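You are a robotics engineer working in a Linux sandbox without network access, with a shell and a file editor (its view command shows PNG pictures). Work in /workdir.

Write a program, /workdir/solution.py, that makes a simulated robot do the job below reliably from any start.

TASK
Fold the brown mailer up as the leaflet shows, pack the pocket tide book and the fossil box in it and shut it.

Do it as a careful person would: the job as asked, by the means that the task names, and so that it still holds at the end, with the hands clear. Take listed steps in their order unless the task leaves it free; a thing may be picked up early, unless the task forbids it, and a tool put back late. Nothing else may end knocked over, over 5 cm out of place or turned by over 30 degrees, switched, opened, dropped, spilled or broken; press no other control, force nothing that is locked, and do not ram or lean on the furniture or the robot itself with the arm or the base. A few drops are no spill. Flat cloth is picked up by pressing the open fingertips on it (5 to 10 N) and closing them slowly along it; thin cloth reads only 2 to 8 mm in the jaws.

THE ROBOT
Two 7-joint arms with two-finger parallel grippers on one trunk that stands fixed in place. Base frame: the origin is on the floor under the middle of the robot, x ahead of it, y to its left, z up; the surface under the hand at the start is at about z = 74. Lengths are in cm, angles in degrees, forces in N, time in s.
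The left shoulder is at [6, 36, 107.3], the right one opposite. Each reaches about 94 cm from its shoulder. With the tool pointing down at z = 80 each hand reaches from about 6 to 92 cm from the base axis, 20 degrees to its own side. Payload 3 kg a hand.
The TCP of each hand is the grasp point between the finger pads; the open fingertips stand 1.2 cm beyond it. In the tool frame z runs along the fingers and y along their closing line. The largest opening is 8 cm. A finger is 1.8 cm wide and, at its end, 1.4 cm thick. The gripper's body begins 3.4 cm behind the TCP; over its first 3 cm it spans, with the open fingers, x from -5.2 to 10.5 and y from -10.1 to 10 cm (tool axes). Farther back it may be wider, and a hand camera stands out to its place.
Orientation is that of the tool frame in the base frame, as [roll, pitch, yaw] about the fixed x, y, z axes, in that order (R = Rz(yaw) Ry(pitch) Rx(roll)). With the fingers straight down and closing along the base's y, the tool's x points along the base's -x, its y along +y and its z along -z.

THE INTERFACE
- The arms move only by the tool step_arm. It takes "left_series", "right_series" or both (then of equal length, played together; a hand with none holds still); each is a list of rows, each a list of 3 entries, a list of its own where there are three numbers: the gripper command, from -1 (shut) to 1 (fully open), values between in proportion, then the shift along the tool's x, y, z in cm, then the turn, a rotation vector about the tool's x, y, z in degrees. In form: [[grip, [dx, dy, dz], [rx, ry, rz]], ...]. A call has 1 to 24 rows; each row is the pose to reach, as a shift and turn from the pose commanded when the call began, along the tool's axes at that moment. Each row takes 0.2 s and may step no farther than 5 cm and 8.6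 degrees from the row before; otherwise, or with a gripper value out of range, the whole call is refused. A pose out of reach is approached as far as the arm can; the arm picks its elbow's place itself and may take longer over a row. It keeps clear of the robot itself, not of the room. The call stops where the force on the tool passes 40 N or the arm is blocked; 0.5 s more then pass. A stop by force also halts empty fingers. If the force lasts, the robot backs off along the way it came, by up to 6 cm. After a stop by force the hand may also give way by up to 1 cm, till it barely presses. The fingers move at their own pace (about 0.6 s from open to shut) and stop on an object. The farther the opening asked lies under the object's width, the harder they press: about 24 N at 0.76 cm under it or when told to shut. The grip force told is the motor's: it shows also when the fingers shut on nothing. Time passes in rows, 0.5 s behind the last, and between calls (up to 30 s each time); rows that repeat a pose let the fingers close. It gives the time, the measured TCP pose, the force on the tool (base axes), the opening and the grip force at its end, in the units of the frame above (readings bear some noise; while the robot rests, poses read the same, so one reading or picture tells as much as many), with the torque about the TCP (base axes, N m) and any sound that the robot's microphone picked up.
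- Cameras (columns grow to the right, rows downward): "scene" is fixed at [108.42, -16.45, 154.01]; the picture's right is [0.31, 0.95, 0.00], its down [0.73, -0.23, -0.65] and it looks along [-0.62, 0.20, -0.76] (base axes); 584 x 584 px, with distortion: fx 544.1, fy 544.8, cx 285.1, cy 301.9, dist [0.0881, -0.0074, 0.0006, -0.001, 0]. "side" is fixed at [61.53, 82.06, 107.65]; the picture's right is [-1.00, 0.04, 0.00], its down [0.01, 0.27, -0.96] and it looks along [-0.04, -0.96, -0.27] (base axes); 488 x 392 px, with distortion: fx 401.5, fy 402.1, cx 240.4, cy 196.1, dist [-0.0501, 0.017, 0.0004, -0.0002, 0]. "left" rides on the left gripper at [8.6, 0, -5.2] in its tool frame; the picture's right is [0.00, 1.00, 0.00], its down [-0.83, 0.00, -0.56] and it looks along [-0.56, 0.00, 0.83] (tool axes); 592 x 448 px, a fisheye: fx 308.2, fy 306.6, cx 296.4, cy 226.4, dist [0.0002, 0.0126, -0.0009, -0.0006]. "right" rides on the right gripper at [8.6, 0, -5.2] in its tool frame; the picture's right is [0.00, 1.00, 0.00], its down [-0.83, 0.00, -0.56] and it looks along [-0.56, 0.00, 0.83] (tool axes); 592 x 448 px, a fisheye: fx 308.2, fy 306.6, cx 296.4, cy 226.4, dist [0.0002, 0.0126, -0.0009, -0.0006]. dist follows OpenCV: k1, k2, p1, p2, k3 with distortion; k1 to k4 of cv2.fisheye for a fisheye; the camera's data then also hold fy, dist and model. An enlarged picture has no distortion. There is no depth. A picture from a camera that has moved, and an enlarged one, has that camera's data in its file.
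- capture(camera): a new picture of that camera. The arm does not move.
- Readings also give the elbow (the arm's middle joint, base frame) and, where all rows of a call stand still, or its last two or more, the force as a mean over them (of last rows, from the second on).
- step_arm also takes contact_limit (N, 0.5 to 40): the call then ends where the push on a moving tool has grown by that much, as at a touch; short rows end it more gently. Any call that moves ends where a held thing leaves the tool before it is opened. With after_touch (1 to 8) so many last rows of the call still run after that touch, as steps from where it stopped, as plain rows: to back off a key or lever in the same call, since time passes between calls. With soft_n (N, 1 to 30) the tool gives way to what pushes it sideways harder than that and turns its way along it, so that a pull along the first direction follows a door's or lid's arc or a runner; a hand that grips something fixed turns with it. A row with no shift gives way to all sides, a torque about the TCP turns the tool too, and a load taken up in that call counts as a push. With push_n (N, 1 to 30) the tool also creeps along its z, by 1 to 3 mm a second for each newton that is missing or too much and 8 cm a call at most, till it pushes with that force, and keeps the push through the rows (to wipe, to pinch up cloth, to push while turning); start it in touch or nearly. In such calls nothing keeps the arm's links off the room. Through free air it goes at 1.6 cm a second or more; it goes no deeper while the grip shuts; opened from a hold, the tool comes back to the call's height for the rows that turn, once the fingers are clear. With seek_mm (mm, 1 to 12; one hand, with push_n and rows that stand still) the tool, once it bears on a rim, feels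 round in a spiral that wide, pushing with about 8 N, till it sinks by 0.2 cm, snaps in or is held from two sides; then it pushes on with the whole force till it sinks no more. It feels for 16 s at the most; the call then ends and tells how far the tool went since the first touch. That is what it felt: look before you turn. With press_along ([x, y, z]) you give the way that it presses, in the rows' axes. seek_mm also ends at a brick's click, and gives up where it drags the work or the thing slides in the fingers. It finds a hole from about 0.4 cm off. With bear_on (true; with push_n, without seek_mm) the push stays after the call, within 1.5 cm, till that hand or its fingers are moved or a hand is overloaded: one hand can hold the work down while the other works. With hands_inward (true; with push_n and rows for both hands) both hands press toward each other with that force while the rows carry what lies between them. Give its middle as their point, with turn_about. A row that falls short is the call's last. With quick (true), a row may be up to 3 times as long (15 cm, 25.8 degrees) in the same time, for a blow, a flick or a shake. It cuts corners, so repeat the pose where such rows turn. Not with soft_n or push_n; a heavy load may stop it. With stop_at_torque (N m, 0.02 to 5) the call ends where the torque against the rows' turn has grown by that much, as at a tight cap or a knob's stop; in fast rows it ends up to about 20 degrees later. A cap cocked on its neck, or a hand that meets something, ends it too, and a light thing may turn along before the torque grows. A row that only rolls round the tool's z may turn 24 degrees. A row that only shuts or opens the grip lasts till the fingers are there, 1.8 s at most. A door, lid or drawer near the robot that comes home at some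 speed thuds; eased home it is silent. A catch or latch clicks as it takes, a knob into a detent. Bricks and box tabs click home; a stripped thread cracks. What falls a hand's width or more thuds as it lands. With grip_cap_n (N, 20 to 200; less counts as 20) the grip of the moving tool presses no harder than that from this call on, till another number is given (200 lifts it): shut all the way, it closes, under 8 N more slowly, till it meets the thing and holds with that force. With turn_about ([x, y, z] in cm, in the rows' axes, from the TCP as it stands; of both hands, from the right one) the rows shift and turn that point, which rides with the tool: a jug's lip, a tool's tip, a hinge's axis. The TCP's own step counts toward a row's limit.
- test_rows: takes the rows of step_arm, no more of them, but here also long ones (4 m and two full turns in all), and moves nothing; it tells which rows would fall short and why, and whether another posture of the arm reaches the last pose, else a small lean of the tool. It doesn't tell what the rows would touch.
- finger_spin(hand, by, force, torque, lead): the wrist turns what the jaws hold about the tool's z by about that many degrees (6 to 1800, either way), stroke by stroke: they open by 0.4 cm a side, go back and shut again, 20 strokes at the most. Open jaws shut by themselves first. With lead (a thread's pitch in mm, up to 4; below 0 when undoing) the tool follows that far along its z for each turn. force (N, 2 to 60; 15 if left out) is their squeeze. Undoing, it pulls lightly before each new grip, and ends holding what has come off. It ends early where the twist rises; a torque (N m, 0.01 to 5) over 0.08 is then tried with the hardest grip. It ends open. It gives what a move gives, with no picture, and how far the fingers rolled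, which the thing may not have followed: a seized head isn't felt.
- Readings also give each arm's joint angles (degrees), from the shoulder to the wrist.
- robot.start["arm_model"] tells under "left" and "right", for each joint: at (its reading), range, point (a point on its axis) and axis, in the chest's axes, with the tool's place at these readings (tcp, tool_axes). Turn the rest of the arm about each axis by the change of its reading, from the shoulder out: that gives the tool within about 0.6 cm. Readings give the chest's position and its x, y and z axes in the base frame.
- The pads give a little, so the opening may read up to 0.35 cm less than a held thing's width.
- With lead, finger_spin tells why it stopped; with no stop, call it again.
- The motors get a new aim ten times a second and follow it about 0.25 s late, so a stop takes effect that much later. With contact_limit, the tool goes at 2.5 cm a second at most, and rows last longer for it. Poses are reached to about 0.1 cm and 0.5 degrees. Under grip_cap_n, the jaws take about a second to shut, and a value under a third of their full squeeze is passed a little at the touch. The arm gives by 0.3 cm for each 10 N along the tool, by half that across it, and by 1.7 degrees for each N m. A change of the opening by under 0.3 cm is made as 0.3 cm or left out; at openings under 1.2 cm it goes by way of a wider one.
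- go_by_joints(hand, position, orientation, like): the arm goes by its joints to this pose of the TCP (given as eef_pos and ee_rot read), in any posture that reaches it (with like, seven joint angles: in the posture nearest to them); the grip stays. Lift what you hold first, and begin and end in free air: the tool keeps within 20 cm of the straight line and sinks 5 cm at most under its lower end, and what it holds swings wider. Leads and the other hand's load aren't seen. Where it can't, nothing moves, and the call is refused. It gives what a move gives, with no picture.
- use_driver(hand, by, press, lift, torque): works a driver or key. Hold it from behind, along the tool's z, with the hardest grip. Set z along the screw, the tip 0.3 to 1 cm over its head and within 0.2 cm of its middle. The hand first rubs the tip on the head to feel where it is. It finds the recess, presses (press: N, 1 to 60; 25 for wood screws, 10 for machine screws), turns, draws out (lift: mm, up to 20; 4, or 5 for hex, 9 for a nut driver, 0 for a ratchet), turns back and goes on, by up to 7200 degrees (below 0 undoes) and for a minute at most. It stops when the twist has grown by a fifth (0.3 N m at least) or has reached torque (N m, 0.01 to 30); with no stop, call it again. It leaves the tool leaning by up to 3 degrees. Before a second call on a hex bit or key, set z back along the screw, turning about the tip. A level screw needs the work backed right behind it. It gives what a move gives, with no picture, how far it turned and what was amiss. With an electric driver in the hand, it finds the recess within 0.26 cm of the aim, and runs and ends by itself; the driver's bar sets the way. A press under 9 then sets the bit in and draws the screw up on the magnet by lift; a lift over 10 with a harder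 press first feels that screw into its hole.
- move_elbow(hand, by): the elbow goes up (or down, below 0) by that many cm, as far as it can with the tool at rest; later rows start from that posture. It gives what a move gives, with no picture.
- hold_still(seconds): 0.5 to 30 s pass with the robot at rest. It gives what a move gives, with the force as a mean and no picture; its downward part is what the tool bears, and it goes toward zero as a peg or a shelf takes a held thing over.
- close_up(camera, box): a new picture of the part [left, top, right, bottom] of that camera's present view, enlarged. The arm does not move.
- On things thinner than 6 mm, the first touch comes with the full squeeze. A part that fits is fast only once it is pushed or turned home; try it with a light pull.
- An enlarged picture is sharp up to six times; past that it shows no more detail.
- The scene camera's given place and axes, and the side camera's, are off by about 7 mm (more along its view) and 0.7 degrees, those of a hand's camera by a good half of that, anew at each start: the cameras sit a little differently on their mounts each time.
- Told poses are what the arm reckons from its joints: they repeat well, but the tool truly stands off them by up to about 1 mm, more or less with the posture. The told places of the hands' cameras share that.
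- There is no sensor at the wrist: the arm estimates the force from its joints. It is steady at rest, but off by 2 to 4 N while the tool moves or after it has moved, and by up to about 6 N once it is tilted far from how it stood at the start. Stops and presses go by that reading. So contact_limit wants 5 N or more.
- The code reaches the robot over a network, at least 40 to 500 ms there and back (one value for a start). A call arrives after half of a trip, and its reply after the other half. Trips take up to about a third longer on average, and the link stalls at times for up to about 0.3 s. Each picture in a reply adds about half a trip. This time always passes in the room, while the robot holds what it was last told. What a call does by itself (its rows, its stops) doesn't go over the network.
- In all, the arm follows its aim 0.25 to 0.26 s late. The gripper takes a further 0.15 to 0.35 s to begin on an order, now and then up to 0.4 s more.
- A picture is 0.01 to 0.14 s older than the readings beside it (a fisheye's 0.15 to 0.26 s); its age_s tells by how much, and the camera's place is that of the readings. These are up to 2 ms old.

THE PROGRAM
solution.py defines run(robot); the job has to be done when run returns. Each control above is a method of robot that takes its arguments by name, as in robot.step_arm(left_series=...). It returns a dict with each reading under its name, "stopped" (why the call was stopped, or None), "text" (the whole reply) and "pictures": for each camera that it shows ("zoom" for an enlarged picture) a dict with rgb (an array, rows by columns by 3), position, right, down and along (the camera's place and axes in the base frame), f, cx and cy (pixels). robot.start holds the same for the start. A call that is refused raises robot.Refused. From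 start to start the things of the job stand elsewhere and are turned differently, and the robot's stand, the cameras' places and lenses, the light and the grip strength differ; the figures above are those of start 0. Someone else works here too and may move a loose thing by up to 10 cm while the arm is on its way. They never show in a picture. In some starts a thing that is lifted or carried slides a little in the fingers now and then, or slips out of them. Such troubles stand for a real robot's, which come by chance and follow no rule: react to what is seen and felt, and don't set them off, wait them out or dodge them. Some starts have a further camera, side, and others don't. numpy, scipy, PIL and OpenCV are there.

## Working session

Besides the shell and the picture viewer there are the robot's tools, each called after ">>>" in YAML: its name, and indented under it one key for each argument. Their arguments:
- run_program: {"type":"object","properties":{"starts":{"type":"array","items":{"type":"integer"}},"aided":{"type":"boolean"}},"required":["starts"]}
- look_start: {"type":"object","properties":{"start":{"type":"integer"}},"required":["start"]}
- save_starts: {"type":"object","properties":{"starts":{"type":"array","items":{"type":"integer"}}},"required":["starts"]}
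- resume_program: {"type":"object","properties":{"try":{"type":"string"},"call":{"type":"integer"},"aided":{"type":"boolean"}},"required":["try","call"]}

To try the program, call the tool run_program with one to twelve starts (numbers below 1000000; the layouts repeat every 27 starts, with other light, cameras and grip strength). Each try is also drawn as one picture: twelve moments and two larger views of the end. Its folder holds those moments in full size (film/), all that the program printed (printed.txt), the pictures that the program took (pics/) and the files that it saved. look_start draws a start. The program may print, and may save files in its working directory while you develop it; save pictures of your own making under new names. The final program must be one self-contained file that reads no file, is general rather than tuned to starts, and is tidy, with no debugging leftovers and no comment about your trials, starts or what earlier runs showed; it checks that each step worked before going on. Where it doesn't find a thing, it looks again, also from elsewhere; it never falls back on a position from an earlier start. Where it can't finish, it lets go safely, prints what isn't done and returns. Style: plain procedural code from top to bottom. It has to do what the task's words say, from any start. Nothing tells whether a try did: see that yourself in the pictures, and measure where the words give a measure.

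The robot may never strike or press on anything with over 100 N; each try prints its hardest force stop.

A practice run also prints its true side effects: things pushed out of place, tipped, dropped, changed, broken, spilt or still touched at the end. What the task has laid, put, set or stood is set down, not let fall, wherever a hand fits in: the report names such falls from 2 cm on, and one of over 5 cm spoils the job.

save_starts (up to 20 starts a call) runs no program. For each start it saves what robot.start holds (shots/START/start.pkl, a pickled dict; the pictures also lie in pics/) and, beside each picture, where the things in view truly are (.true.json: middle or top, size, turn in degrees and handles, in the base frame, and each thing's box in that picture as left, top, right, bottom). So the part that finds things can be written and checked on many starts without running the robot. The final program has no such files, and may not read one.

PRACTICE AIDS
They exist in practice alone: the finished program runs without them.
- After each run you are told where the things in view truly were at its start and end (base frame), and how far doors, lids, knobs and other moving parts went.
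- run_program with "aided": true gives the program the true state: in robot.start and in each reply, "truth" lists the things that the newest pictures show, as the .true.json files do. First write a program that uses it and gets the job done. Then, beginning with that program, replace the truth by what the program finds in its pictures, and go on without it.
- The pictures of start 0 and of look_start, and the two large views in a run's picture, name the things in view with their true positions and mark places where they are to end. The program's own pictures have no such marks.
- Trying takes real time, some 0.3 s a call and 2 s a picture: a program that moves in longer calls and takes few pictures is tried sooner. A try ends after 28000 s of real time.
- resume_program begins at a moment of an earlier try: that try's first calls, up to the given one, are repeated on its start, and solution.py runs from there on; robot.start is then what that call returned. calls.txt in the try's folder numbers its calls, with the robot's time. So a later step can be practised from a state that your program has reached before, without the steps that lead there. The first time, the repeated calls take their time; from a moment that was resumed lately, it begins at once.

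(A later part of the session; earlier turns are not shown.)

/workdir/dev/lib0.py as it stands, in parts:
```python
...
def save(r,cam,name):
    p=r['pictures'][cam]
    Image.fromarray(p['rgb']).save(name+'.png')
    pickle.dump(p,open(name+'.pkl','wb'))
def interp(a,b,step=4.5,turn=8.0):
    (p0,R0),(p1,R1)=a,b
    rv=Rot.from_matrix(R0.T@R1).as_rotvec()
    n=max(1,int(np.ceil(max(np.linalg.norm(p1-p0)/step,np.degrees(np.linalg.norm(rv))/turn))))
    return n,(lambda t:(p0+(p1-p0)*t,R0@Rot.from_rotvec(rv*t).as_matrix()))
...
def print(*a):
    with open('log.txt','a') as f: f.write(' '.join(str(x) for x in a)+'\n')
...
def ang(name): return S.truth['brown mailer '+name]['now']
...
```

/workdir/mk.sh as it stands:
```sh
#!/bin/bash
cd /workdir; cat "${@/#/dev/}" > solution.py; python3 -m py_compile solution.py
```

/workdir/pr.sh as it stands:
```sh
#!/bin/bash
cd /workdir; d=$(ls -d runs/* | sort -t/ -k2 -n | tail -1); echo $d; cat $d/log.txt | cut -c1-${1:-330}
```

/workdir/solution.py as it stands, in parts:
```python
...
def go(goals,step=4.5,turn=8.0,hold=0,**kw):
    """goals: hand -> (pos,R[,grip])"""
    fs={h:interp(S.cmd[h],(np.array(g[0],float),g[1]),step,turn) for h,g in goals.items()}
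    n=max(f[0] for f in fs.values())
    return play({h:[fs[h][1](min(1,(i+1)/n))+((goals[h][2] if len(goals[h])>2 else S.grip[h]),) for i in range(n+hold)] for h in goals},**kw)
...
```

```bash
mkdir -p /workdir/rep && cd /workdir && cat > rep/sim.py <<'E'
"""Rough local stand-in: floating hands + hinged blank, same call interface."""
import numpy as np, mujoco, copy
from scipy.spatial.transform import Rotation as Rot, Slerp
from PIL import Image
T=0.13
def mesh(name,pts): return f'<mesh name="{name}" vertex="{" ".join(f"{x/100:.5f}" for p in pts for x in p)}"/>'
def slab(poly): return [(x,y,z) for x,y in poly for z in (-T,T)]
def rect(a,b,c,d): return [(a,c),(b,c),(b,d),(a,d)]
PAN={} # name: parent, hinge point, axis, polys
PAN['floor']=(None,(0,0),None,[rect(-7.75,7.75,-5.55,5.55)]+[rect(s*7.75,s*8.67,a,b) for s in(-1,1) for a,b in((-5.55,-4.05),(-1.75,1.75),(4.05,5.55))]+[rect(s*8.35,s*8.67,-5.55,5.55) for s in (-1,1)])
PAN['front wall']=('floor',(0,-5.65),(-1,0,0),[rect(-8.4,-1.05,-11.35,-5.65),rect(1.05,8.4,-11.35,-5.65),rect(-1.05,1.05,-10.3,-5.65)])
PAN['back wall']=('floor',(0,5.65),(1,0,0),[rect(-8.4,8.4,5.65,11.5)])
PAN['lid']=('back wall',(0,11.5),(1,0,0),[rect(-7.6,7.6,11.5,22.35)])
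PAN['tuck flap']=('lid',(0,22.35),(1,0,0),[[(s*x,y) for s in(-1,1) for x,y in((7.1,22.35),(7.1,25.35),(6.82,26.4),(6.05,27.17),(5,27.45))]])
for n,s in(('left',-1),('right',1)):
    ax=(0,-s,0)
    PAN[n+' outer wall']=('floor',(s*8.8,0),ax,[rect(s*8.8,s*14.65,-5.72,5.72)])
    PAN[n+' wall top']=(n+' outer wall',(s*14.65,0),ax,[rect(s*14.65,s*15.35,-5.3,5.3)])
    PAN[n+' inner wall']=(n+' wall top',(s*15.35,0),ax,[[(s*15.35,-5.3),(s*21,-5),(s*21,5),(s*15.35,5.3)]])
    for m,t in(('front',-1),('back',1)):
        PAN[f'{n} {m} ear']=(m+' wall',(s*8.4,0),ax,[[(s*x,t*y) for x,y in((8.4,5.85),(13.5,5.85),(13.5,9.6),(11.1,11),(8.4,11))]])
    PAN[n+' lid wing']=('lid',(s*7.55,0),ax,[[(s*x,y) for x,y in[(7.55,11.7),(8.3,11.75),(9.2,12.2),(10.1,12.9),(10.9,13.7),(11.7,14.8),(12.58,16.2),(12.58,19.8),(7.6,21.55)]]])
LEN={'front wall':16.8,'back wall':16.8,'lid':15.2,'tuck flap':14.2,'outer wall':11.3,'wall top':10.6,'inner wall':10.6,'ear':5.15,'wing':9.85}
def length(n): return [v for k,v in LEN.items() if n.endswith(k)][0]
def build(x,y,yaw,mu_card=0.45,mu_side=0.4,lo=-90,items=()):
    A=[];  k=[0]
    def body(n):
        par,c,ax,polys=PAN[n]; pc=PAN[par][1] if par else None
        if par: s=f'<body name="{n}" pos="{(c[0]-pc[0])/100} {(c[1]-pc[1])/100} 0"><joint name="{n}" axis="{ax[0]} {ax[1]} {ax[2]}" range="{lo} 180" damping="0.002" armature="2e-5" stiffness="1"/>'
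        else: s=f'<body name="floor" pos="{x/100} {y/100} {(74+T)/100}" euler="0 0 {yaw}"><freejoint name="floor"/>'
        for p in polys:
            k[0]+=1; A.append(mesh(f'm{k[0]}',slab([(a-c[0],b-c[1]) for a,b in p])))
            sh=0.85+0.15*((len(n)*7)%5)/4
            s+=f'<geom type="mesh" mesh="m{k[0]}" density="180" friction="{mu_card}" rgba="{.75*sh} {.55*sh} {.3*sh} 1"/>'
        return s+''.join(body(m) for m in PAN if PAN[m][0]==n)+'</body>'
    W=body('floor'); ACT=''; EQ=''
    for s,nm in((1,'p'),(-1,'n')):
        A.append(mesh('f'+nm,[(a*0.9,s*b,1.2) for a in(-1,1) for b in(0.02,1.4)]+[(a*1.05,s*b,z) for a in(-1,1) for b in(0.02,2.6) for z in(-2.1,-3.4)]))
    A.append(mesh('body',[(a*1.5,b*10.1,-3.4) for a in(-1,1) for b in(-1,1)]+[(a*3.1,b*10.2,z) for a in(-1,1) for b in(-1,1) for z in(-6,-10.3)]))
    for h in('left','right'):
        C='contype="2" conaffinity="1"' if h=='left' else 'contype="4" conaffinity="3"'
        W+=f'<body name="t_{h}" mocap="true"><site name="t_{h}"/></body><body name="{h}" gravcomp="1"><joint name="{h}" type="free"/><site name="{h}"/><inertial pos="0 0 0" mass="1.5" diaginertia=".01 .01 .01"/>'
        col='.85 .85 .9 1' if h=='left' else '.9 .85 .85 1'
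        W+=f'<geom name="{h}_body" type="mesh" mesh="body" {C} rgba="{col}" friction="0.4"/><geom name="{h}_block" type="box" pos="-.041 0 -.085" size=".011 .03 .022" {C} rgba="{col}" friction="0.4"/><geom name="{h}_cam" type="box" pos=".065 0 -.055" size=".04 .02 .02" {C} rgba=".2 .2 .25 1" friction="0.4"/>'
        W+=f'<geom name="{h}_wrist" type="cylinder" pos="0 0 -.18" size=".05 .078" {C} rgba="{col}" friction="0.4"/>'
        for s,nm in((1,'p'),(-1,'n')):
            W+=f'<body name="{h}{nm}" gravcomp="1"><joint name="{h}{nm}" type="slide" axis="0 {s} 0" range="0 .04" armature="0.3" damping="60"/><inertial pos="0 0 0" mass=".05" diaginertia="1e-5 1e-5 1e-5"/><geom name="{h}_f{nm}" type="mesh" mesh="f{nm}" {C} friction="{mu_side}" rgba=".5 .6 .7 1"/><geom name="{h}_pad{nm}" type="box" pos="0 {s*.001} .003" size=".0088 .001 .009" {C} friction="1.0" rgba=".1 .1 .1 1"/><geom name="{h}_tip{nm}" type="box" pos="0 {s*.007} .0111" size=".008 .006 .001" {C} friction="0.7" rgba=".1 .1 .1 1"/></body>'
            ACT+=f'<position name="{h}{nm}" joint="{h}{nm}" kp="6300" forcerange="-24 24"/>'
        W+='</body>'
        EQ+=f'<joint joint1="{h}p" joint2="{h}n" solref="0.003 1" solimp=".99 .999 .001"/>'
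        for i in range(6):
            g=[0]*6; g[i]=1
            ACT+=f'<position site="{h}" refsite="t_{h}" gear="{" ".join(map(str,g))}" kp="{2800 if i<3 else 34}" kv="{120 if i<3 else 1.0}"/>'
    for nm,p,sz,yw in items:
        W+=f'<body name="{nm}" pos="{p[0]/100} {p[1]/100} {p[2]/100}" euler="0 0 {yw}"><freejoint/><geom type="box" size="{sz[0]/200} {sz[1]/200} {sz[2]/200}" mass="0.05" friction="0.5" rgba=".1 .5 .5 1"/></body>'
    return f'''<mujoco><option timestep="0.001" integrator="implicitfast" cone="elliptic" impratio="10"/>
    <default><geom solref="0.003 1" solimp="0.99 0.999 0.001"/><joint solreflimit="0.003 1"/></default><asset>{"".join(A)}</asset>
    <worldbody><geom name="desk" type="plane" pos="0 0 0.74" size="2 2 .1" friction="0.45" contype="1" conaffinity="7" rgba=".2 .4 .3 1"/>{W}</worldbody><equality>{EQ}</equality><actuator>{ACT}</actuator></mujoco>'''
DOWN=np.diag([-1.,1,-1])
class Refused(Exception): pass
class Robot:
    Refused=Refused
    def __init__(s,x=49.6,y=3.9,yaw=-98,ratio=0.56,My=1.8,**kw):
        s.m=mujoco.MjModel.from_xml_string(build(x,y,yaw,**kw)); s.d=mujoco.MjData(s.m); m,d=s.m,s.d
        s.names=[n for n in PAN if n!='floor']; s.j=np.array([m.joint(n).id for n in s.names]); s.q=m.jnt_qposadr[s.j]
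        s.My=np.array([length(n) for n in s.names])*My/100; s.ratio=ratio
        s.rest=np.zeros(len(s.j)); s.width=np.full(len(s.j),8.); s.latched=set()
        s.cmd={'left':(np.array([56.57,20.75,98.88]),DOWN),'right':(np.array([57.79,-16.18,103.24]),DOWN)}; s.g={'left':1.,'right':1.}; s.gap={'left':8.,'right':8.}
        for h in s.cmd: s.place(h,*s.cmd[h])
        s.bad={}; s.peak=0; s.crease(); mujoco.mj_forward(m,d); s.start=s.reply(None); s.start['truth']=s.truth(); s.frames=[]; s.film=0; s.tf=0
    def place(s,h,p,R):
        m,d=s.m,s.d; a=m.joint(h).qposadr[0]; d.qpos[a:a+3]=p/100; d.qpos[a+3:a+7]=np.roll(Rot.from_matrix(R).as_quat(),1); s.cmd[h]=(p,R); s.aim(h,p,Rot.from_matrix(R).as_quat())
        for n in'pn': d.qpos[m.joint(h+n).qposadr[0]]=s.gap[h]/200; d.ctrl[m.actuator(h+n).id]=s.gap[h]/200
    def aim(s,h,p,q):
        i=s.m.body('t_'+h).mocapid[0]; s.d.mocap_pos[i]=p/100; s.d.mocap_quat[i]=(q[3],q[0],q[1],q[2])
    def crease(s):
        th=np.degrees(s.d.qpos[s.q]); e=th-s.rest; over=np.abs(e)-s.width; k=over>0
        s.rest[k]+=(np.sign(e)*over*s.ratio)[k]; s.width[k]+=(over*(1-s.ratio))[k]
        s.m.qpos_spring[s.q]=np.radians(s.rest); s.m.jnt_stiffness[s.j]=s.My/np.radians(s.width)
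        for n in('left','right'):
            i=[s.names.index(n+x) for x in(' outer wall',' wall top',' inner wall')]
            if n not in s.latched and abs(th[i[0]]-90)<5 and th[i].sum()>267: s.latched.add(n); s.sound=n+' click'
            if n in s.latched: s.m.qpos_spring[s.q[i]]=np.pi/2; s.m.jnt_stiffness[s.j[i]]=5
    def preset(s,**a):
        for n,v in a.items():
            i=s.names.index(n.replace('_',' ')); s.d.qpos[s.q[i]]=np.radians(v); s.rest[i]=v; s.width[i]=8+abs(v)*(1-s.ratio)/s.ratio
        s.crease(); mujoco.mj_forward(s.m,s.d)
    def pose(s,h):
        b=s.d.body(h); return b.xpos*100,b.xmat.reshape(3,3).copy()
    def force(s,h): return 28*(s.pose(h)[0]-s.d.body('t_'+h).xpos*100)
    def tick(s,n=10):
        for h in s.cmd:
            want=(s.g[h]+1)*4 if s.g[h]>-0.999 else -0.8
            s.gap[h]+=np.clip(want-s.gap[h],-0.013*n,0.013*n)
            for k in'pn': s.d.ctrl[s.m.actuator(h+k).id]=s.gap[h]/200
        mujoco.mj_step(s.m,s.d,n); s.crease()
        if s.film and s.d.time>=s.tf: s.tf=s.d.time+s.film; s.frames.append(s.d.qpos.copy())
    def watch(s):
        f=np.zeros(6)
        for i in range(s.d.ncon):
            c=s.d.contact[i]; a,b=[s.m.geom(g).name or s.m.body(s.m.geom_bodyid[g]).name for g in c.geom]
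            if any(x.endswith(('_body','_block','_cam','_wrist')) for x in(a,b)) or (a.startswith('left_') and b.startswith('right_')):
                mujoco.mj_contactForce(s.m,s.d,i,f); s.bad[a+'~'+b]=max(s.bad.get(a+'~'+b,0),f[0])
    def step_arm(s,left_series=None,right_series=None,contact_limit=None,**kw):
        ser={h:v for h,v in(('left',left_series),('right',right_series)) if v}; n=len(next(iter(ser.values()))); assert n<=24
        tr={}; s.sound=None
        for h,v in ser.items():
            p,R=s.cmd[h]; P=np.array([p]+[p+R@np.array(r[1]) for r in v]); Q=Rot.from_matrix([R]+[R@Rot.from_rotvec(r[2],degrees=True).as_matrix() for r in v])
            if np.linalg.norm(np.diff(P,axis=0),axis=1).max()>5.001 or np.degrees((Q[:-1].inv()*Q[1:]).magnitude()).max()>8.61: raise Refused('row too long')
            t=np.clip(np.arange(1,n*20+51)/20,0,n); ts=np.convolve(np.r_[np.zeros(24),t],np.ones(25)/25,'valid').clip(0,n)
            tr[h]=(np.stack([np.interp(ts,np.arange(n+1),P[:,k]) for k in range(3)],1),Slerp(np.arange(n+1),Q)(ts).as_quat(),[r[0] for r in v])
        stop=None; f0={h:s.force(h) for h in ser}
        for i in range(n*20+50):
            if not stop:
                for h,(P,Q,g) in tr.items():
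                    s.aim(h,P[i],Q[i]); last=i
                    if i>=25: s.g[h]=g[min(n-1,(i-25)//20)]
            s.tick()
            if i%5==0:
                s.watch(); F=max(np.linalg.norm(s.force(h)) for h in s.cmd); s.peak=max(s.peak,F)
                if F>60: stop='force'
                if contact_limit and max(np.linalg.norm(s.force(h)-f0[h]) for h in ser)>contact_limit+4: stop='contact'
                if stop and i>last+40: break
        for h,(P,Q,g) in tr.items(): s.cmd[h]=(P[last],Rot.from_quat(Q[last]).as_matrix())
        return s.reply(stop)
    def hold_still(s,seconds):
        for i in range(int(min(seconds,1)*100)): s.tick()
        return s.reply(None)
    def reply(s,stop):
        r={'stopped':stop,'clock':round(s.d.time,2),'pictures':{}}; t=[stop] if stop else []
        if s.bad: t.append('HIT '+', '.join(f'{k} {v:.1f}' for k,v in s.bad.items())); s.bad={}
        if getattr(s,'sound',None): t.append(s.sound)
        r['text']='\n'.join(t) or 'clock'
        for h in s.cmd:
            p,R=s.pose(h); r[h+'_eef_pos']=p.round(2).tolist(); r[h+'_ee_rot']=Rot.from_matrix(R).as_euler('xyz',degrees=True).tolist(); r[h+'_wrist_force']=s.force(h).tolist()
            r[h+'_finger_gap']=round(sum(s.d.joint(h+k).qpos[0] for k in'pn')*100,2)
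        return r
    def truth(s):
        b=s.d.body('floor'); R=b.xmat.reshape(3,3)
        return [dict(name='brown mailer',centre=(b.xpos*100).round(2).tolist(),yaw=round(np.degrees(np.arctan2(R[1,0],R[0,0])),1),tilt=round(np.degrees(np.arccos(min(1,R[2,2])))))]+[dict(name='brown mailer '+n,now=round(np.degrees(s.d.qpos[q]),1)) for n,q in zip(s.names,s.q)]
    def render(s,az=215,el=30,size=400,half=22,centre=(0,2,6),dist=90):
        m,d=s.m,s.d; b=d.body('floor'); R=b.xmat.reshape(3,3); M=Rot.from_euler('z',np.arctan2(R[1,0],R[0,0])).as_matrix(); c=b.xpos+M@np.array(centre)/100
        e=M@np.array([np.cos(np.radians(az))*np.cos(np.radians(el)),np.sin(np.radians(az))*np.cos(np.radians(el)),np.sin(np.radians(el))])
        o=c+e*dist/100; rt=np.cross(-e,[0,0,1]); rt/=np.linalg.norm(rt); dn=np.cross(-e,rt); a=np.linspace(-1,1,size)*half/dist
        V=(-e+a[None,:,None]*rt+a[:,None,None]*dn).reshape(-1,3); V/=np.linalg.norm(V,axis=1)[:,None]
        gid=np.zeros(len(V),np.int32); ds=np.zeros(len(V)); N=np.zeros(len(V)*3)
        mujoco.mj_multiRay(m,d,o,V.ravel(),None,1,-1,gid,ds,N,len(V),3)
        N=N.reshape(-1,3); L=M@np.array([.35,-.5,.79]); im=(m.geom_rgba[gid,:3]*(0.55+0.45*(N@L))[:,None].clip(.25,1)).reshape(size,size,3)
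        bid=m.geom_bodyid[gid].reshape(size,size); ed=(bid!=np.roll(bid,1,0))|(bid!=np.roll(bid,1,1)); im[ed]*=0.4
        return (im*255).astype(np.uint8)
    def capture(s,camera): 
        r=s.reply(None); r['truth']=s.truth(); r['pictures']={camera:{'rgb':s.render(**getattr(s,'view',{})) if getattr(s,'draw',1) else np.zeros((8,8,3),np.uint8)}}; return r
E
cat > rep/t0.py <<'E'
import sys,time; sys.path.insert(0,'/workdir/rep')
from sim import *
r=Robot(); r.preset(front_wall=88,back_wall=86,left_front_ear=90,left_back_ear=90,right_front_ear=45,tuck_flap=90)
t=time.time(); q=r.step_arm(right_series=[[0,[0,i*0.3,i*0.7],[0,0,i*3]] for i in range(1,20)]); print(time.time()-t,q); t=time.time()
Image.fromarray(r.render(size=500)).save('/workdir/tmp/m.png'); print(time.time()-t); print(r.truth())
E
python3 rep/t0.py
```

```text
0.4881327152252197 {'stopped': None, 'clock': 4.3, 'pictures': {}, 'text': 'clock', 'left_eef_pos': [56.57, 20.75, 98.88], 'left_ee_rot': [-180.0, 0.0, -180.0], 'left_wrist_force': [0.0, 0.0, 0.0], 'left_finger_gap': np.float64(8.0), 'right_eef_pos': [57.79, -10.48, 89.94], 'right_ee_rot': [180.0, 0.0, 122.99999993157704], 'right_wrist_force': [8.853362487570848e-11, -4.699440957267598e-06, 1.096549544854497e-05], 'right_finger_gap': np.float64(4.0)}
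0.1094510555267334
[{'name': 'brown mailer', 'centre': [49.6, 3.9, 74.13], 'yaw': np.float64(-98.0), 'tilt': 0}, {'name': 'brown mailer front wall', 'now': np.float64(88.1)}, {'name': 'brown mailer back wall', 'now': np.float64(85.9)}, {'name': 'brown mailer lid', 'now': np.float64(0.0)}, {'name': 'brown mailer tuck flap', 'now': np.float64(90.2)}, {'name': 'brown mailer left outer wall', 'now': np.float64(-0.0)}, {'name': 'brown mailer left wall top', 'now': np.float64(0.0)}, {'name': 'brown mailer left inner wall', 'now': np.float64(-0.0)}, {'name': 'brown mailer left front ear', 'now': np.float64(90.0)}, {'name': 'brown mailer left back ear', 'now': np.float64(90.0)}, {'name': 'brown mailer left lid wing', 'now': np.float64(-0.0)}, {'name': 'brown mailer right outer wall', 'now': np.float64(0.0)}, {'name': 'brown mailer right wall top', 'now': np.float64(-0.0)}, {'name': 'brown mailer right inner wall', 'now': np.float64(0.0)}, {'name': 'brown mailer right front ear', 'now': np.float64(45.0)}, {'name': 'brown mailer right back ear', 'now': np.float64(-0.0)}, {'name': 'brown mailer right lid wing', 'now': np.float64(-0.0)}]
```

View /workdir/tmp/m.png

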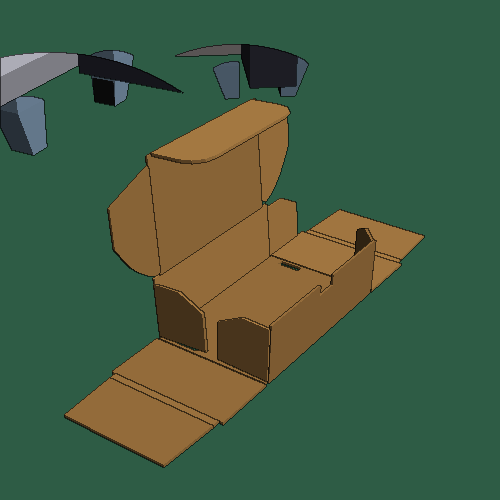

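```bash
cd /workdir && python3 - <<'E'
s=open('rep/sim.py').read()
a=s.index("        V=(-e+a[None"); b=s.index("    def capture")
s=s[:a]+'''        from scipy.spatial import ConvexHull
        if not hasattr(s,'hulls'):
            s.hulls={}
            for g in range(1,m.ngeom):
                z=m.geom_size[g]
                if m.geom_type[g]==7: k=m.geom_dataid[g]; v=m.mesh_vert[m.mesh_vertadr[k]:][:m.mesh_vertnum[k]].astype(float)
                elif m.geom_type[g]==6: v=np.array([[i,j,k] for i in(-1,1) for j in(-1,1) for k in(-1,1)])*z
                else: v=np.array([[z[0]*np.cos(t),z[0]*np.sin(t),k*z[1]] for t in np.arange(12)*np.pi/6 for k in(-1,1)])
                H=ConvexHull(v); s.hulls[g]=(v,H.simplices,H.equations[:,:3])
        f=dist/half*size/2; L=M@np.array([.35,-.5,.79]); Z=np.zeros((size,size)); im=np.zeros((size,size,3))+[.2,.36,.28]; bid=np.zeros((size,size),int)
        for g,(v,tri,N) in s.hulls.items():
            Rg=d.geom_xmat[g].reshape(3,3); P=v@Rg.T+d.geom_xpos[g]-o; w=1/(P@-e); X=P@rt*w*f+size/2; Y=P@dn*w*f+size/2; N=N@Rg.T
            if w.min()<0: continue
            for t,n in zip(tri,N):
                if n@P[t[0]]>=0: continue
                x,y=X[t],Y[t]; x0,x1,y0,y1=max(0,int(x.min())),min(size,int(x.max())+2),max(0,int(y.min())),min(size,int(y.max())+2)
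                det=(y[1]-y[2])*(x[0]-x[2])+(x[2]-x[1])*(y[0]-y[2])
                if x0>=x1 or y0>=y1 or abs(det)<1e-6: continue
                xx=np.arange(x0,x1)[None]-x[2]; yy=np.arange(y0,y1)[:,None]-y[2]
                l0=((y[1]-y[2])*xx+(x[2]-x[1])*yy)/det; l1=((y[2]-y[0])*xx+(x[0]-x[2])*yy)/det; l2=1-l0-l1
                zz=l0*w[t[0]]+l1*w[t[1]]+l2*w[t[2]]; k=(l0>=0)&(l1>=0)&(l2>=0)&(zz>Z[y0:y1,x0:x1])
                Z[y0:y1,x0:x1][k]=zz[k]; im[y0:y1,x0:x1][k]=m.geom_rgba[g,:3]*np.clip(.62+.38*n@L,.25,1); bid[y0:y1,x0:x1][k]=m.geom_bodyid[g]
        im[(bid!=np.roll(bid,1,0))|(bid!=np.roll(bid,1,1))]*=0.4
        return (im*255).astype(np.uint8)
'''+s[b:]
open('rep/sim.py','w').write(s)
E
cat > rep/go.py <<'E'
"""python3 rep/go.py [key=value ...] : runs solution.py on the stand-in; pictures go to runs-like dir tmp/rep"""
import sys,os,glob,time,importlib.util,traceback; sys.path.insert(0,'/workdir/rep')
from sim import *
from PIL import ImageDraw
kw={k:eval(v) for k,v in (a.split('=',1) for a in sys.argv[1:])}
view=kw.pop('view',{}); pre=kw.pop('pre',{}); fn=kw.pop('fn','run'); draw=kw.pop('draw',1); sel=kw.pop('sel',None); sz=kw.pop('sz',320)
os.makedirs('/workdir/tmp/rep',exist_ok=True); os.chdir('/workdir/tmp/rep')
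for f in glob.glob('*'): os.remove(f)
r=Robot(**kw); r.view=dict(size=sz,**view); r.draw=draw; r.preset(**pre); r.start['truth']=r.truth()
sp=importlib.util.spec_from_file_location('sol','/workdir/solution.py'); m=importlib.util.module_from_spec(sp); sp.loader.exec_module(m)
t=time.time()
try: getattr(m,fn)(r)
except Exception: traceback.print_exc()
print(open('log.txt').read()); print(f'sim {r.d.time:.0f}s real {time.time()-t:.0f}s peak {r.peak:.0f}N')
fs=sorted(glob.glob('p[0-9]*.png'))
if sel: fs=[fs[i] for i in sel if i<len(fs)]
if fs and draw:
    c=min(len(fs),1600//sz); W=Image.new('RGB',(c*sz,-(-len(fs)//c)*sz))
    for i,f in enumerate(fs):
        im=Image.open(f); ImageDraw.Draw(im).text((3,3),f[:-4],fill=(255,255,0)); W.paste(im,(i%c*sz,i//c*sz))
    W.save('/workdir/tmp/m.png')
E
python3 rep/t0.py | tail -2 | head -1
```

```text
0.048806190490722656
```

```bash
cd /workdir && cat > dev/lib1.py <<'E'
import numpy as np, cv2, pickle
from PIL import Image
from scipy.spatial.transform import Rotation as Rot
np.set_printoptions(precision=2, suppress=True, linewidth=160)
HANDS=('left','right'); SIGN={'left':-1,'right':1}; OTHER={'left':'right','right':'left'}
ZZ=np.array([0,0,1.]); HALF=0.13
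class S: pass
S.cmd={}; S.gap={}; S.last=None; S.truth={}; S.npic=0; S.ang={}
def print(*a):
    with open('log.txt','a') as f: f.write(' '.join(str(x) for x in a)+'\n')
def sd(a): return np.sin(np.radians(a))
def cd(a): return np.cos(np.radians(a))
def turn(axis,a): return Rot.from_rotvec(np.asarray(axis,float)*a,degrees=True).as_matrix()
def rect(a,b,c,d): return [(a,c),(b,c),(b,d),(a,d)]
PANELS={'floor':(None,(0,0),(0,0),0,rect(-8.8,8.8,-5.65,5.65)),
 'front wall':('floor',(0,-5.65),(0,-1),5.7,rect(-8.4,8.4,-11.35,-5.65)),
 'back wall':('floor',(0,5.65),(0,1),5.85,rect(-8.4,8.4,5.65,11.5)),
 'lid':('back wall',(0,11.5),(0,1),10.85,rect(-7.6,7.6,11.5,22.35)),
 'tuck flap':('lid',(0,22.35),(0,1),5.1,rect(-7.1,7.1,22.35,27.45))}
for n,s in SIGN.items():
    PANELS[n+' outer wall']=('floor',(s*8.8,0),(s,0),5.85,None)
    PANELS[n+' wall top']=(n+' outer wall',(s*14.65,0),(s,0),0.7,None)
    PANELS[n+' inner wall']=(n+' wall top',(s*15.35,0),(s,0),5.65,None)
    PANELS[n+' front ear']=('front wall',(s*8.4,0),(s,0),5.1,None)
    PANELS[n+' back ear']=('back wall',(s*8.4,0),(s,0),5.1,None)
    PANELS[n+' lid wing']=('lid',(s*7.55,0),(s,0),5.05,None)
def panel_frame(name,ang):
    parent,c,out=PANELS[name][:3]
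    if parent is None: return np.eye(3),np.zeros(3)
    R,t=panel_frame(parent,ang); c=np.array([*c,HALF]); Q=turn((out[1],-out[0],0),ang.get(name,0.))
    return R@Q,t+R@(c-Q@c)
def pose_of(r,h): return np.array(r[h+'_eef_pos'],float), Rot.from_euler('xyz',r[h+'_ee_rot'],degrees=True).as_matrix()
def note(r):
    for t in r.get('truth') or []:
        S.truth[t['name']]=t
        if 'now' in t: S.ang[t['name'].replace('brown mailer ','')]=t['now']
    return r
def init(robot):
    S.robot=robot; S.last=note(robot.start)
    if 'left_eef_pos' not in S.last: S.last=robot.hold_still(seconds=0.5)
    for h in HANDS: S.cmd[h]=pose_of(S.last,h); S.gap[h]=min(8,S.last[h+'_finger_gap'])
def setframe():
    t=S.truth['brown mailer']; S.M=turn(ZZ,t['yaw']); S.C=np.array([t['centre'][0],t['centre'][1],74.0])
def loc(p): return S.M.T@(np.asarray(p,float)-S.C)
def tool(h,az,out=0,back=0):
    """camera azimuth (0 outward, -90 front, 90 back), lean outward and toward the lid"""
    s=SIGN[h]; x=np.array([s*cd(az),sd(az),0]); R=np.stack([x,np.cross(-ZZ,x),-ZZ],1)
    return turn((-back,s*out,0),1)@R
def at(p,R,gap,off=(0,0,1.2)): return np.asarray(p,float)-R@np.array(off,float),R,gap
def now(h): p,R=S.cmd[h]; return loc(p),S.M.T@R,S.gap[h]
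def real(h): p,R=pose_of(S.last,h); return loc(p),S.M.T@R,S.last[h+'_finger_gap']
def lag(h): return real(h)[0]-now(h)[0]
def moved(q,d,gap=None): return q[0]+np.asarray(d,float),q[1],q[2] if gap is None else gap
def line(a,b,step=4.5,rot=8.0):
    rv=Rot.from_matrix(a[1].T@b[1]).as_rotvec(degrees=True)
    n=max(1,int(np.ceil(max(np.linalg.norm(b[0]-a[0])/step,np.linalg.norm(rv)/rot))))
    return [(a[0]+(b[0]-a[0])*t,a[1]@turn(rv,t),b[2]) for t in np.arange(1,n+1)/n]
def route(h,*stops):
    """stops: pose or (pose, step)"""
    rows=[now(h)]
    for q in stops:
        q,step=q if len(q)==2 else (q,4.5)
        rows+=line(rows[-1],q,step)
    return rows[1:]
def play(paths,**kw):
    n=max(len(v) for v in paths.values())
    paths={h:[(S.C+S.M@p,S.M@R,g) for p,R,g in list(v)+[v[-1]]*(n-len(v))] for h,v in paths.items()}
    m=int(np.ceil(n/np.ceil(n/24)))
    for i in range(0,n,m):
        a={}
        for h,v in paths.items():
            p0,R0=S.cmd[h]
            a[h+'_series']=[[float(np.clip(g/4-1,-1,1)),(R0.T@(p-p0)).tolist(),Rot.from_matrix(R0.T@R).as_rotvec(degrees=True).tolist()] for p,R,g in v[i:i+m]]
        r=S.last=note(S.robot.step_arm(**a,**kw))
        for h,v in paths.items():
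            p,R,S.gap[h]=v[i:i+m][-1]; S.cmd[h]=(p,R)
            if r['stopped'] or h+' hand out of reach' in r['text']: S.cmd[h]=pose_of(r,h)
        extra=[l for l in r['text'].split('\n') if not l.startswith(('left_','right_','clock','chest','left joints','right joints','stops so far'))]
        if extra: print('  !!',*extra)
        if r['stopped']: break
    return r
def go(h,*stops,**kw): return play({h:route(h,*stops)},**kw)
def rep(tag,hands='lr'):
    print(f'{tag} t={S.last["clock"]:.0f}',*[f'| {h[0]} F{(26*lag(h)).round(1)} g{S.last[h+"_finger_gap"]}' for h in HANDS if h[0] in hands])
SHORT={'left':'L','right':'R','front':'f','back':'b','outer':'o','inner':'i','ear':'E','flap':'','wing':'W'}
def sname(n): return ''.join(SHORT.get(w,w) for w in n.replace('brown mailer ','').replace(' wall','').replace('lid wing','wing').split())
def look(tag,cam='scene',frame=False):
    r=note(S.robot.capture(camera=cam)); p=r['pictures'][cam]
    Image.fromarray(p['rgb']).save(f'p{S.npic:02d}_{tag}.png'); S.npic+=1
    tr=r.get('truth') or []
    s=' '.join(f"{sname(t['name'])}={t['now']:.0f}" for t in sorted(tr,key=lambda t:t['name']) if 'now' in t and abs(t['now'])>0.95)
    for t in tr:
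        if t['name']=='brown mailer':
            s=f"M{loc(t['centre'])} y{t['yaw']} t{t['tilt']} "+s
            if frame: setframe()
    print(f'  [{S.npic-1} {tag}]',s)
def finger_points(gap,sides=(-1,1)):
    return np.array([(a*np.interp(k,[0,3.3],[0.9,1.05]),s*(gap/2+b*np.interp(k,[0,3.3],[1.4,2.6])),1.2-k) for s in sides for a in(-1,1) for b in(0,1) for k in np.linspace(0,4.6,47)])
def against(name,a,R,gap,overlap,along,sides=(-1,1),edge=None):
    """tool pose whose finger bears on the back of a flap standing at angle a"""
    c,out,length=PANELS[name][1:4]; edge=edge or length
    Q,t=panel_frame(name,{**S.ang,name:a}); out=np.array([*out,0.]); side=np.abs(np.cross(out,ZZ))
    P=finger_points(gap,sides)@(Q.T@R).T; tip=P[::47].mean(0); r=P@out
    shift=edge-overlap-r[::47].min(); top=P[r+shift<=edge,2].max()
    return t+Q@(np.array([*c,0.])+out*shift+side*(along-tip@side)-ZZ*top),R,gap
def sweep(h,name,keys,a0,a1,step=5,**kw):
    """keys: rows of angle, overlap, along, gap, az, out, back"""
    K=np.array(keys,float); rows=[]
    for a in np.linspace(a0,a1,int(np.ceil(abs(a1-a0)/step))+1):
        o,s,g,*e=[np.interp(a,K[:,0],k) for k in K[:,1:].T]
        q=against(name,a,tool(h,*e),g,o,s,**kw)
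        rows+=line(rows[-1],q) if rows else [q]
    return rows
def lowest(R,gap): return (finger_points(gap)@R.T)[:,2].min()
def stand(p,R,gap):
    """pose with the middle of the lowest fingertip corners at p"""
    P=finger_points(gap)@R.T; return np.asarray(p,float)-P[P[:,2]<P[:,2].min()+0.02].mean(0),R,gap
def press(h,p,R,gap=8,force=19,high=4):
    q=stand(p,R,gap); go(h,moved(q,ZZ*high),(moved(q,ZZ*0.4),1.3),(moved(q,-ZZ*force/28),0.12)); rep('press',h[0])
def lift(h,dz=8,gap=None): go(h,moved(now(h),ZZ*dz,gap))
def pry(h,c,out,r,R,top,pre=0.45,gap=5,watch=None):
    O=np.array([*out,0.]); side=np.sign(R[:,1]@O); off=np.array([0,side*gap/2,1.2]); P=lambda p: at(p,R,gap,off)
    p=np.array([*c,0.])+O*(r+0.7)
    go(h,P(p+ZZ*3),(P(p+ZZ*0.45),1.3),(P(p+ZZ*0.45),1.3),(P(p-ZZ*0.11),0.09))
    tip=lambda: real(h)[0]+real(h)[1]@off
    z=tip()[2]-0.02; rep(f'desk z={z:.2f}',h[0])
    go(h,P(p+ZZ*z),(P(p-O*1.05+ZZ*z),0.14))
    rep(f'edge {tip()}',h[0])
    more=pre-lag(h)@O
    if more>0.05: go(h,(moved(now(h),-O*more),0.14)); rep(f'edge {tip()}',h[0])
    pre=lag(h)@O; c=tip()-O*r; c[2]=HALF
    Q=lambda a,pr: P(c+(O*cd(a)+ZZ*sd(a))*(r-pr)+(ZZ*cd(a)-O*sd(a))*(z-HALF))
    n=int(max(top/3,np.radians(top)*r/0.8))
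    play({h:[Q(a,pre) for a in np.linspace(0,top,n+1)[1:]]})
    bear=lag(h)@(O*cd(top)+ZZ*sd(top)); rep(f'pried bear={bear:.2f}')
    if watch: watch()
    play({h:[Q(top,x) for x in (pre/2,0,-0.6,-1.2)]})
    return bear>pre/3
E
cat > dev/e15.py <<'E'
FRONT=[(20,0.7,5.5,3,0,15,-20),(60,1.2,5.5,3,0,18,-15),(90,1.3,5.5,3,0,18,-5),(120,1.2,5.5,3,0,18,0),(170,1.2,5.5,3,0,18,0)]
def front_wall():
    h='right'; w=lambda: look('w','right')
    go(h,at((8,-11,10),tool(h,0,0,-3.5),5))
    press('left',(-2.5,8,0.26),tool('left',0,22))
    pry(h,(2.5,-5.65),(0,-1),5.7,tool(h,0,0,-3.5),60,watch=w); w()
    a0=S.ang['front wall']
    if a0<15: return
    f=(int(np.sign(-tool(h,0)[1,1])),)
    sw=lambda a,b: sweep(h,'front wall',FRONT,a,b,sides=f)
    q=sw(a0,a0)[0]
    go(h,moved(q,(0,-1.5,2)),(moved(q,(0,-1.5,0)),1),(q,0.5))
    seq=[a0,60,90,120,145,160,145,130,110,90,70]
    for a,b in zip(seq,seq[1:]):
        play({h:sw(a,b)+sw(b,b)*2}); rep(f'a{b}','r'); w()
    lift(h,6)
def run(robot):
    init(robot); setframe(); front_wall()
E
./mk.sh lib1.py e15.py && python3 rep/go.py "view=dict(az=-20,el=20)" "sel=[0,1,2,3,4,6]"
```

```text
press t=9 | l F[ 0.   0.1 17.6] g8.0
desk z=0.06 t=12 | r F[0.1 0.1 4.7] g4.99
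edge [  2.51 -11.28   0.09] t=14 | r F[ 0.2 -7.3  0.4] g5.12
edge [  2.55 -11.19   0.09] t=15 | r F[ 1.1 -9.2  0.4] g5.16
pried bear=0.24 t=19 | l F[-0.2  3.5 17.6] g7.97 | r F[ 0.7 -7.9  2.7] g5.13
  [0 w] M[0.04 0.24 0.13] y-97.4 t0 f=55
  [1 w] M[0.04 0.24 0.13] y-97.4 t0 f=26
a60 t=25 | r F[-0.2 -6.2  0.3] g3.1
  [2 w] M[0.05 0.25 0.13] y-97.4 t0 f=54
a90 t=28 | r F[-0.3 -5.6  3.6] g3.09
  [3 w] M[0.06 0.25 0.13] y-97.3 t0 f=84
a120 t=30 | r F[ 0.6 -6.6 -1. ] g3.11
  [4 w] M[0.09 0.3  0.21] y-97.1 t1 f=113
  !! HIT front wall~left_body 11.6
a145 t=32 | r F[  3.1 -19.8  17. ] g3.34
  [5 w] M[0.18 0.75 0.13] y-95.1 t0 f=124 LfE=-4 RfE=-4
  !! force HIT front wall~left_body 23.8
a160 t=33 | r F[0. 0. 0.] g3.56
  [6 w] M[0.16 0.75 0.13] y-94.6 t0 f=128 LfE=-7 RfE=-7
  !! force HIT front wall~left_body 24.1
a145 t=34 | r F[0. 0. 0.] g3.58
  [7 w] M[0.16 0.75 0.13] y-94.6 t0 f=129 LfE=-7 RfE=-7
  !! force HIT front wall~left_body 23.6
a130 t=34 | r F[0. 0. 0.] g3.58
  [8 w] M[0.16 0.75 0.13] y-94.6 t0 f=129 LfE=-8 RfE=-8
  !! HIT front wall~left_body 23.1
a110 t=36 | r F[ -0.3  26.5 -35.8] g3.07
  [9 w] M[0.16 0.75 0.13] y-94.6 t0 f=117
a90 t=38 | r F[ -1.3  28.1 -46.1] g3.05
  [10 w] M[0.16 0.75 0.13] y-94.6 t0 f=91
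a70 t=40 | r F[ -1.9  31.7 -51.1] g3.0
  [11 w] M[0.16 0.75 0.13] y-94.6 t0 f=68

sim 41s real 15s peak 61N
```

```bash
cd /workdir && sed -i 's/(-2.5,8,0.26)/(-2.5,9.7,0.26)/' dev/e15.py && ./mk.sh lib1.py e15.py && python3 rep/go.py "view=dict(az=-20,el=20)" "sel=[0,2,3,5,6]"
```

```text
press t=9 | l F[ 0.1  0.  17.6] g8.0
desk z=0.06 t=12 | r F[0.1 0.1 4.7] g4.99
edge [  2.51 -11.28   0.09] t=14 | r F[ 0.2 -7.3  0.4] g5.12
edge [  2.55 -11.19   0.09] t=15 | r F[ 1.1 -9.2  0.4] g5.16
pried bear=0.00 t=19 | l F[-0.8  4.6 17.6] g7.98 | r F[ 0.1 -0.1  0.1] g5.0
  [0 w] M[-0.01  0.71  0.13] y-97.1 t0 f=22
  [1 w] M[-0.01  0.71  0.13] y-97.1 t0 f=22
a60 t=25 | r F[  1.3 -11.2   4.5] g3.17
  [2 w] M[0.02 0.75 0.13] y-96.9 t0 f=45
a90 t=28 | r F[ 0.1 -6.1  4.6] g3.1
  [3 w] M[0.03 0.75 0.13] y-96.9 t0 f=78
a120 t=30 | r F[-0.6 -5.8  1.4] g3.1
  [4 w] M[0.03 0.75 0.13] y-96.8 t0 f=108
a145 t=32 | r F[  0.6 -15.7  14.4] g3.27
  [5 w] M[0.07 0.85 0.13] y-96.4 t0 f=126 LfE=-6 RfE=-6
a160 t=34 | r F[-0.3 -7.7 15.3] g3.13
  [6 w] M[0.07 0.86 0.13] y-96.3 t0 f=153 LfE=-90 RfE=-90
a145 t=36 | r F[ 0.4 -6.5  4.3] g3.11
  [7 w] M[0.07 0.86 0.13] y-96.3 t0 f=134 LfE=-66 RfE=-66
a130 t=37 | r F[ 0.8 -3.1  0.5] g3.05
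  [8 w] M[0.07 0.86 0.13] y-96.3 t0 f=119 LfE=-46 RfE=-46
a110 t=39 | r F[ 1.2 -1.1  0.6] g3.02
  [9 w] M[0.07 0.86 0.13] y-96.3 t0 f=97 LfE=-46 RfE=-46
a90 t=41 | r F[-0.  -0.  -0.1] g3.0
  [10 w] M[0.07 0.86 0.13] y-96.3 t0 f=85 LfE=-46 RfE=-46
a70 t=43 | r F[-0.  -0.   0.1] g3.0
  [11 w] M[0.07 0.85 0.13] y-96.3 t0 f=85 LfE=-46 RfE=-46

sim 44s real 14s peak 60N
```

View /workdir/tmp/m.png

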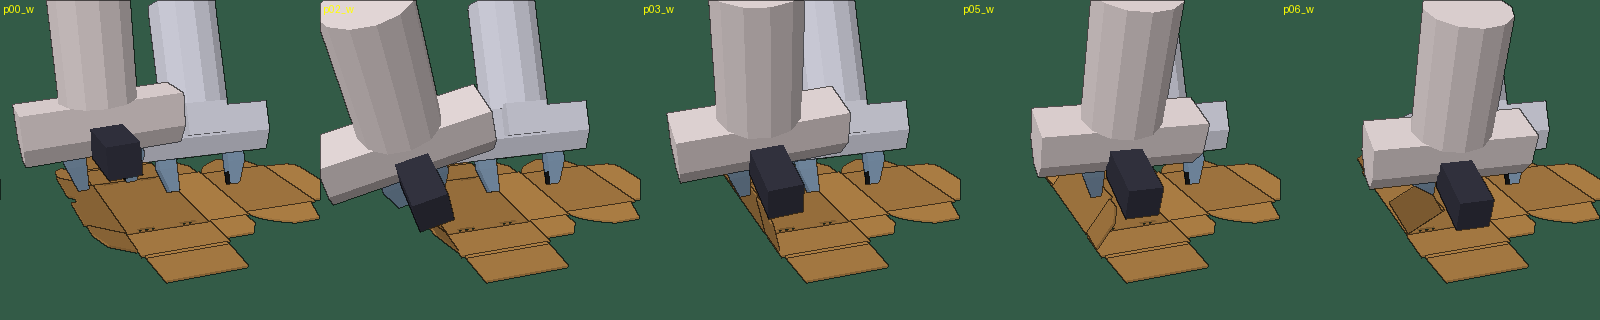

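>>> run_program:
  starts: [0]
  aided: true

```text
start 0: the program ran to its end; ended at 22 s after 10 calls; force stops 0; side effects: mailer is still touched; mailer front is still touched; mailer lid is still touched; picture: runs/023_start0/film.png
truly, at the start (base frame, cm): brown mailer middle [49.6, 3.9, 74.1], turned -98.0 degrees; pocket tide book middle [64.6, 28.4, 75.6], turned 113.0 degrees; brown mailer inside top [50.0, 3.8, 74.3], turned -98.0 degrees; fossil box middle [55.1, -28.9, 75.6], turned -147.0 degrees; brown mailer left inner wall middle [52.2, 22.0, 74.1], turned to 0.0 degrees (shut 90.0, open 0.0); brown mailer left wall top middle [51.7, 18.8, 74.1], turned to 0.0 degrees (shut 90.0, open 0.0); brown mailer left outer wall middle [51.3, 15.5, 74.1], turned to -0.0 degrees (shut 90.0, open 0.0); brown mailer left back ear middle [59.5, 13.5, 74.1], turned to 0.0 degrees (shut 90.0, open 0.0); loan board middle [64.6, 28.4, 74.4], turned 29.0 degrees; brown mailer left front ear middle [42.8, 15.9, 74.1], turned to -0.0 degrees (shut 90.0, open 0.0); brown mailer left lid wing middle [67.9, 11.1, 74.1], turned to 0.0 degrees (shut 90.0, open 0.0); brown mailer right back ear middle [56.4, -8.2, 74.1], turned to 0.0 degrees (shut 90.0, open 0.0); brown mailer back wall middle [58.1, 2.6, 74.1], turned to -0.0 degrees (shut 90.0, open 0.0); brown mailer right lid wing middle [65.1, -8.4, 74.1], turned to 0.0 degrees (shut 90.0, open 0.0); brown mailer right inner wall middle [46.9, -14.3, 74.1], turned to 0.0 degrees (shut 90.0, open 0.0); brown mailer right wall top middle [47.4, -11.1, 74.1], turned to 0.0 degrees (shut 90.0, open 0.0)
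truly, at the end (base frame, cm): brown mailer middle [50.3, 3.8, 74.8], turned -97.0 degrees; pocket tide book middle [64.6, 28.4, 75.6], turned 113.0 degrees; brown mailer inside top [50.7, 3.7, 74.9], turned -97.0 degrees; fossil box middle [55.1, -28.9, 75.6], turned -147.0 degrees; brown mailer back wall middle [58.8, 2.7, 74.1], turned to 6.6 degrees (shut 90.0, open 0.0); brown mailer front wall middle [41.9, 4.8, 76.2], turned to 9.4 degrees (shut 90.0, open 0.0); brown mailer lid middle [67.1, 1.6, 74.1], turned to -0.0 degrees (shut 90.0, open 0.0); brown mailer right front ear middle [40.6, -6.1, 76.2], turned to 0.0 degrees (shut 90.0, open 0.0); brown mailer left back ear middle [60.0, 13.6, 74.1], turned to 0.0 degrees (shut 90.0, open 0.0); brown mailer left lid wing middle [68.5, 11.4, 74.2], turned to 0.0 degrees (shut 90.0, open 0.0); brown mailer right outer wall middle [48.8, -7.9, 74.9], turned to 1.3 degrees (shut 90.0, open 0.0); brown mailer right back ear middle [57.2, -8.2, 74.2], turned to 0.0 degrees (shut 90.0, open 0.0); brown mailer left outer wall middle [51.8, 15.5, 74.9], turned to 1.4 degrees (shut 90.0, open 0.0); brown mailer left front ear middle [43.4, 15.7, 76.2], turned to 0.0 degrees (shut 90.0, open 0.0); brown mailer right lid wing middle [66.0, -8.2, 74.2], turned to 0.0 degrees (shut 90.0, open 0.0); brown mailer right wall top middle [48.3, -11.2, 74.9], turned to -0.0 degrees (shut 90.0, open 0.0)
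truly, parts that move: brown mailer left inner wall turns from 90 (shut) to 0 (open) degrees: 0 at the start, 0 to 0 on the way, 0 at the end; brown mailer left wall top turns from 90 (shut) to 0 (open) degrees: 0 at the start, 0 to 0 on the way, -0 at the end; brown mailer left outer wall turns from 90 (shut) to 0 (open) degrees: -0 at the start, -0 to 1.4 on the way, 1.4 at the end; brown mailer left back ear turns from 90 (shut) to 0 (open) degrees: 0 at the start, 0 to 0 on the way, 0 at the end; brown mailer left front ear turns from 90 (shut) to 0 (open) degrees: -0 at the start, -0 to -0 on the way, 0 at the end; brown mailer left lid wing turns from 90 (shut) to 0 (open) degrees: 0 at the start, 0 to 0 on the way, 0 at the end; brown mailer right back ear turns from 90 (shut) to 0 (open) degrees: 0 at the start, 0 to 0 on the way, 0 at the end; brown mailer back wall turns from 90 (shut) to 0 (open) degrees: -0 at the start, -0 to 6.6 on the way, 6.6 at the end
```

```bash
cd /workdir && ./pr.sh
```

```text
runs/023_start0
press t=10 | l F[ 1.4  0.2 17.6] g8.01
desk z=0.06 t=13 | r F[-0.3 -0.8  4.7] g5.0
edge [  2.56 -11.28   0.1 ] t=15 | r F[ 1.5 -7.1  0.8] g5.14
edge [  2.56 -11.12   0.11] t=17 | r F[ 1.4 -7.5  1.1] g5.14
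  !! right hand out of reach, approached as far as the arm can: row 13 (row 13: the arm would meet the other arm; short by 0.4 cm and 0.0 degrees)
pried bear=0.00 t=20 | l F[-2.4 12.5 18.2] g7.84 | r F[0. 0. 0.] g5.25
  [0 w] M[0.   0.71 0.8 ] y-97.0 t7 b=7 f=9 Lo=1 Ro=1
  !! right hand out of reach, approached as far as the arm can: row 1 (row 1: the arm would meet the other arm; short by 2.9 cm and 1.0 degrees)
  [1 w] M[0.   0.71 0.8 ] y-97.0 t7 b=7 f=9 Lo=1 Ro=1
```

```bash
cd /workdir && ls runs/023_start0/film runs/023_start0/pics; tail -5 runs/023_start0/calls.txt | cut -c1-300
```

```text
runs/023_start0/film:
00_0s.png
01_0s.png
02_6s.png
03_6s.png
04_6s.png
05_13s.png
06_13s.png
07_20s.png
08_20s.png
09_20s.png
10_22s.png
11_22s.png

runs/023_start0/pics:
000_left.json
000_left.png
000_right.json
000_right.png
000_scene.json
000_scene.png
000_side.json
000_side.png
011_right.json
011_right.png
013_right.json
013_right.png
6 16.6 s step_arm
7 20.1 s step_arm
8 20.3 s capture
9 21.6 s step_arm
10 21.9 s capture
```

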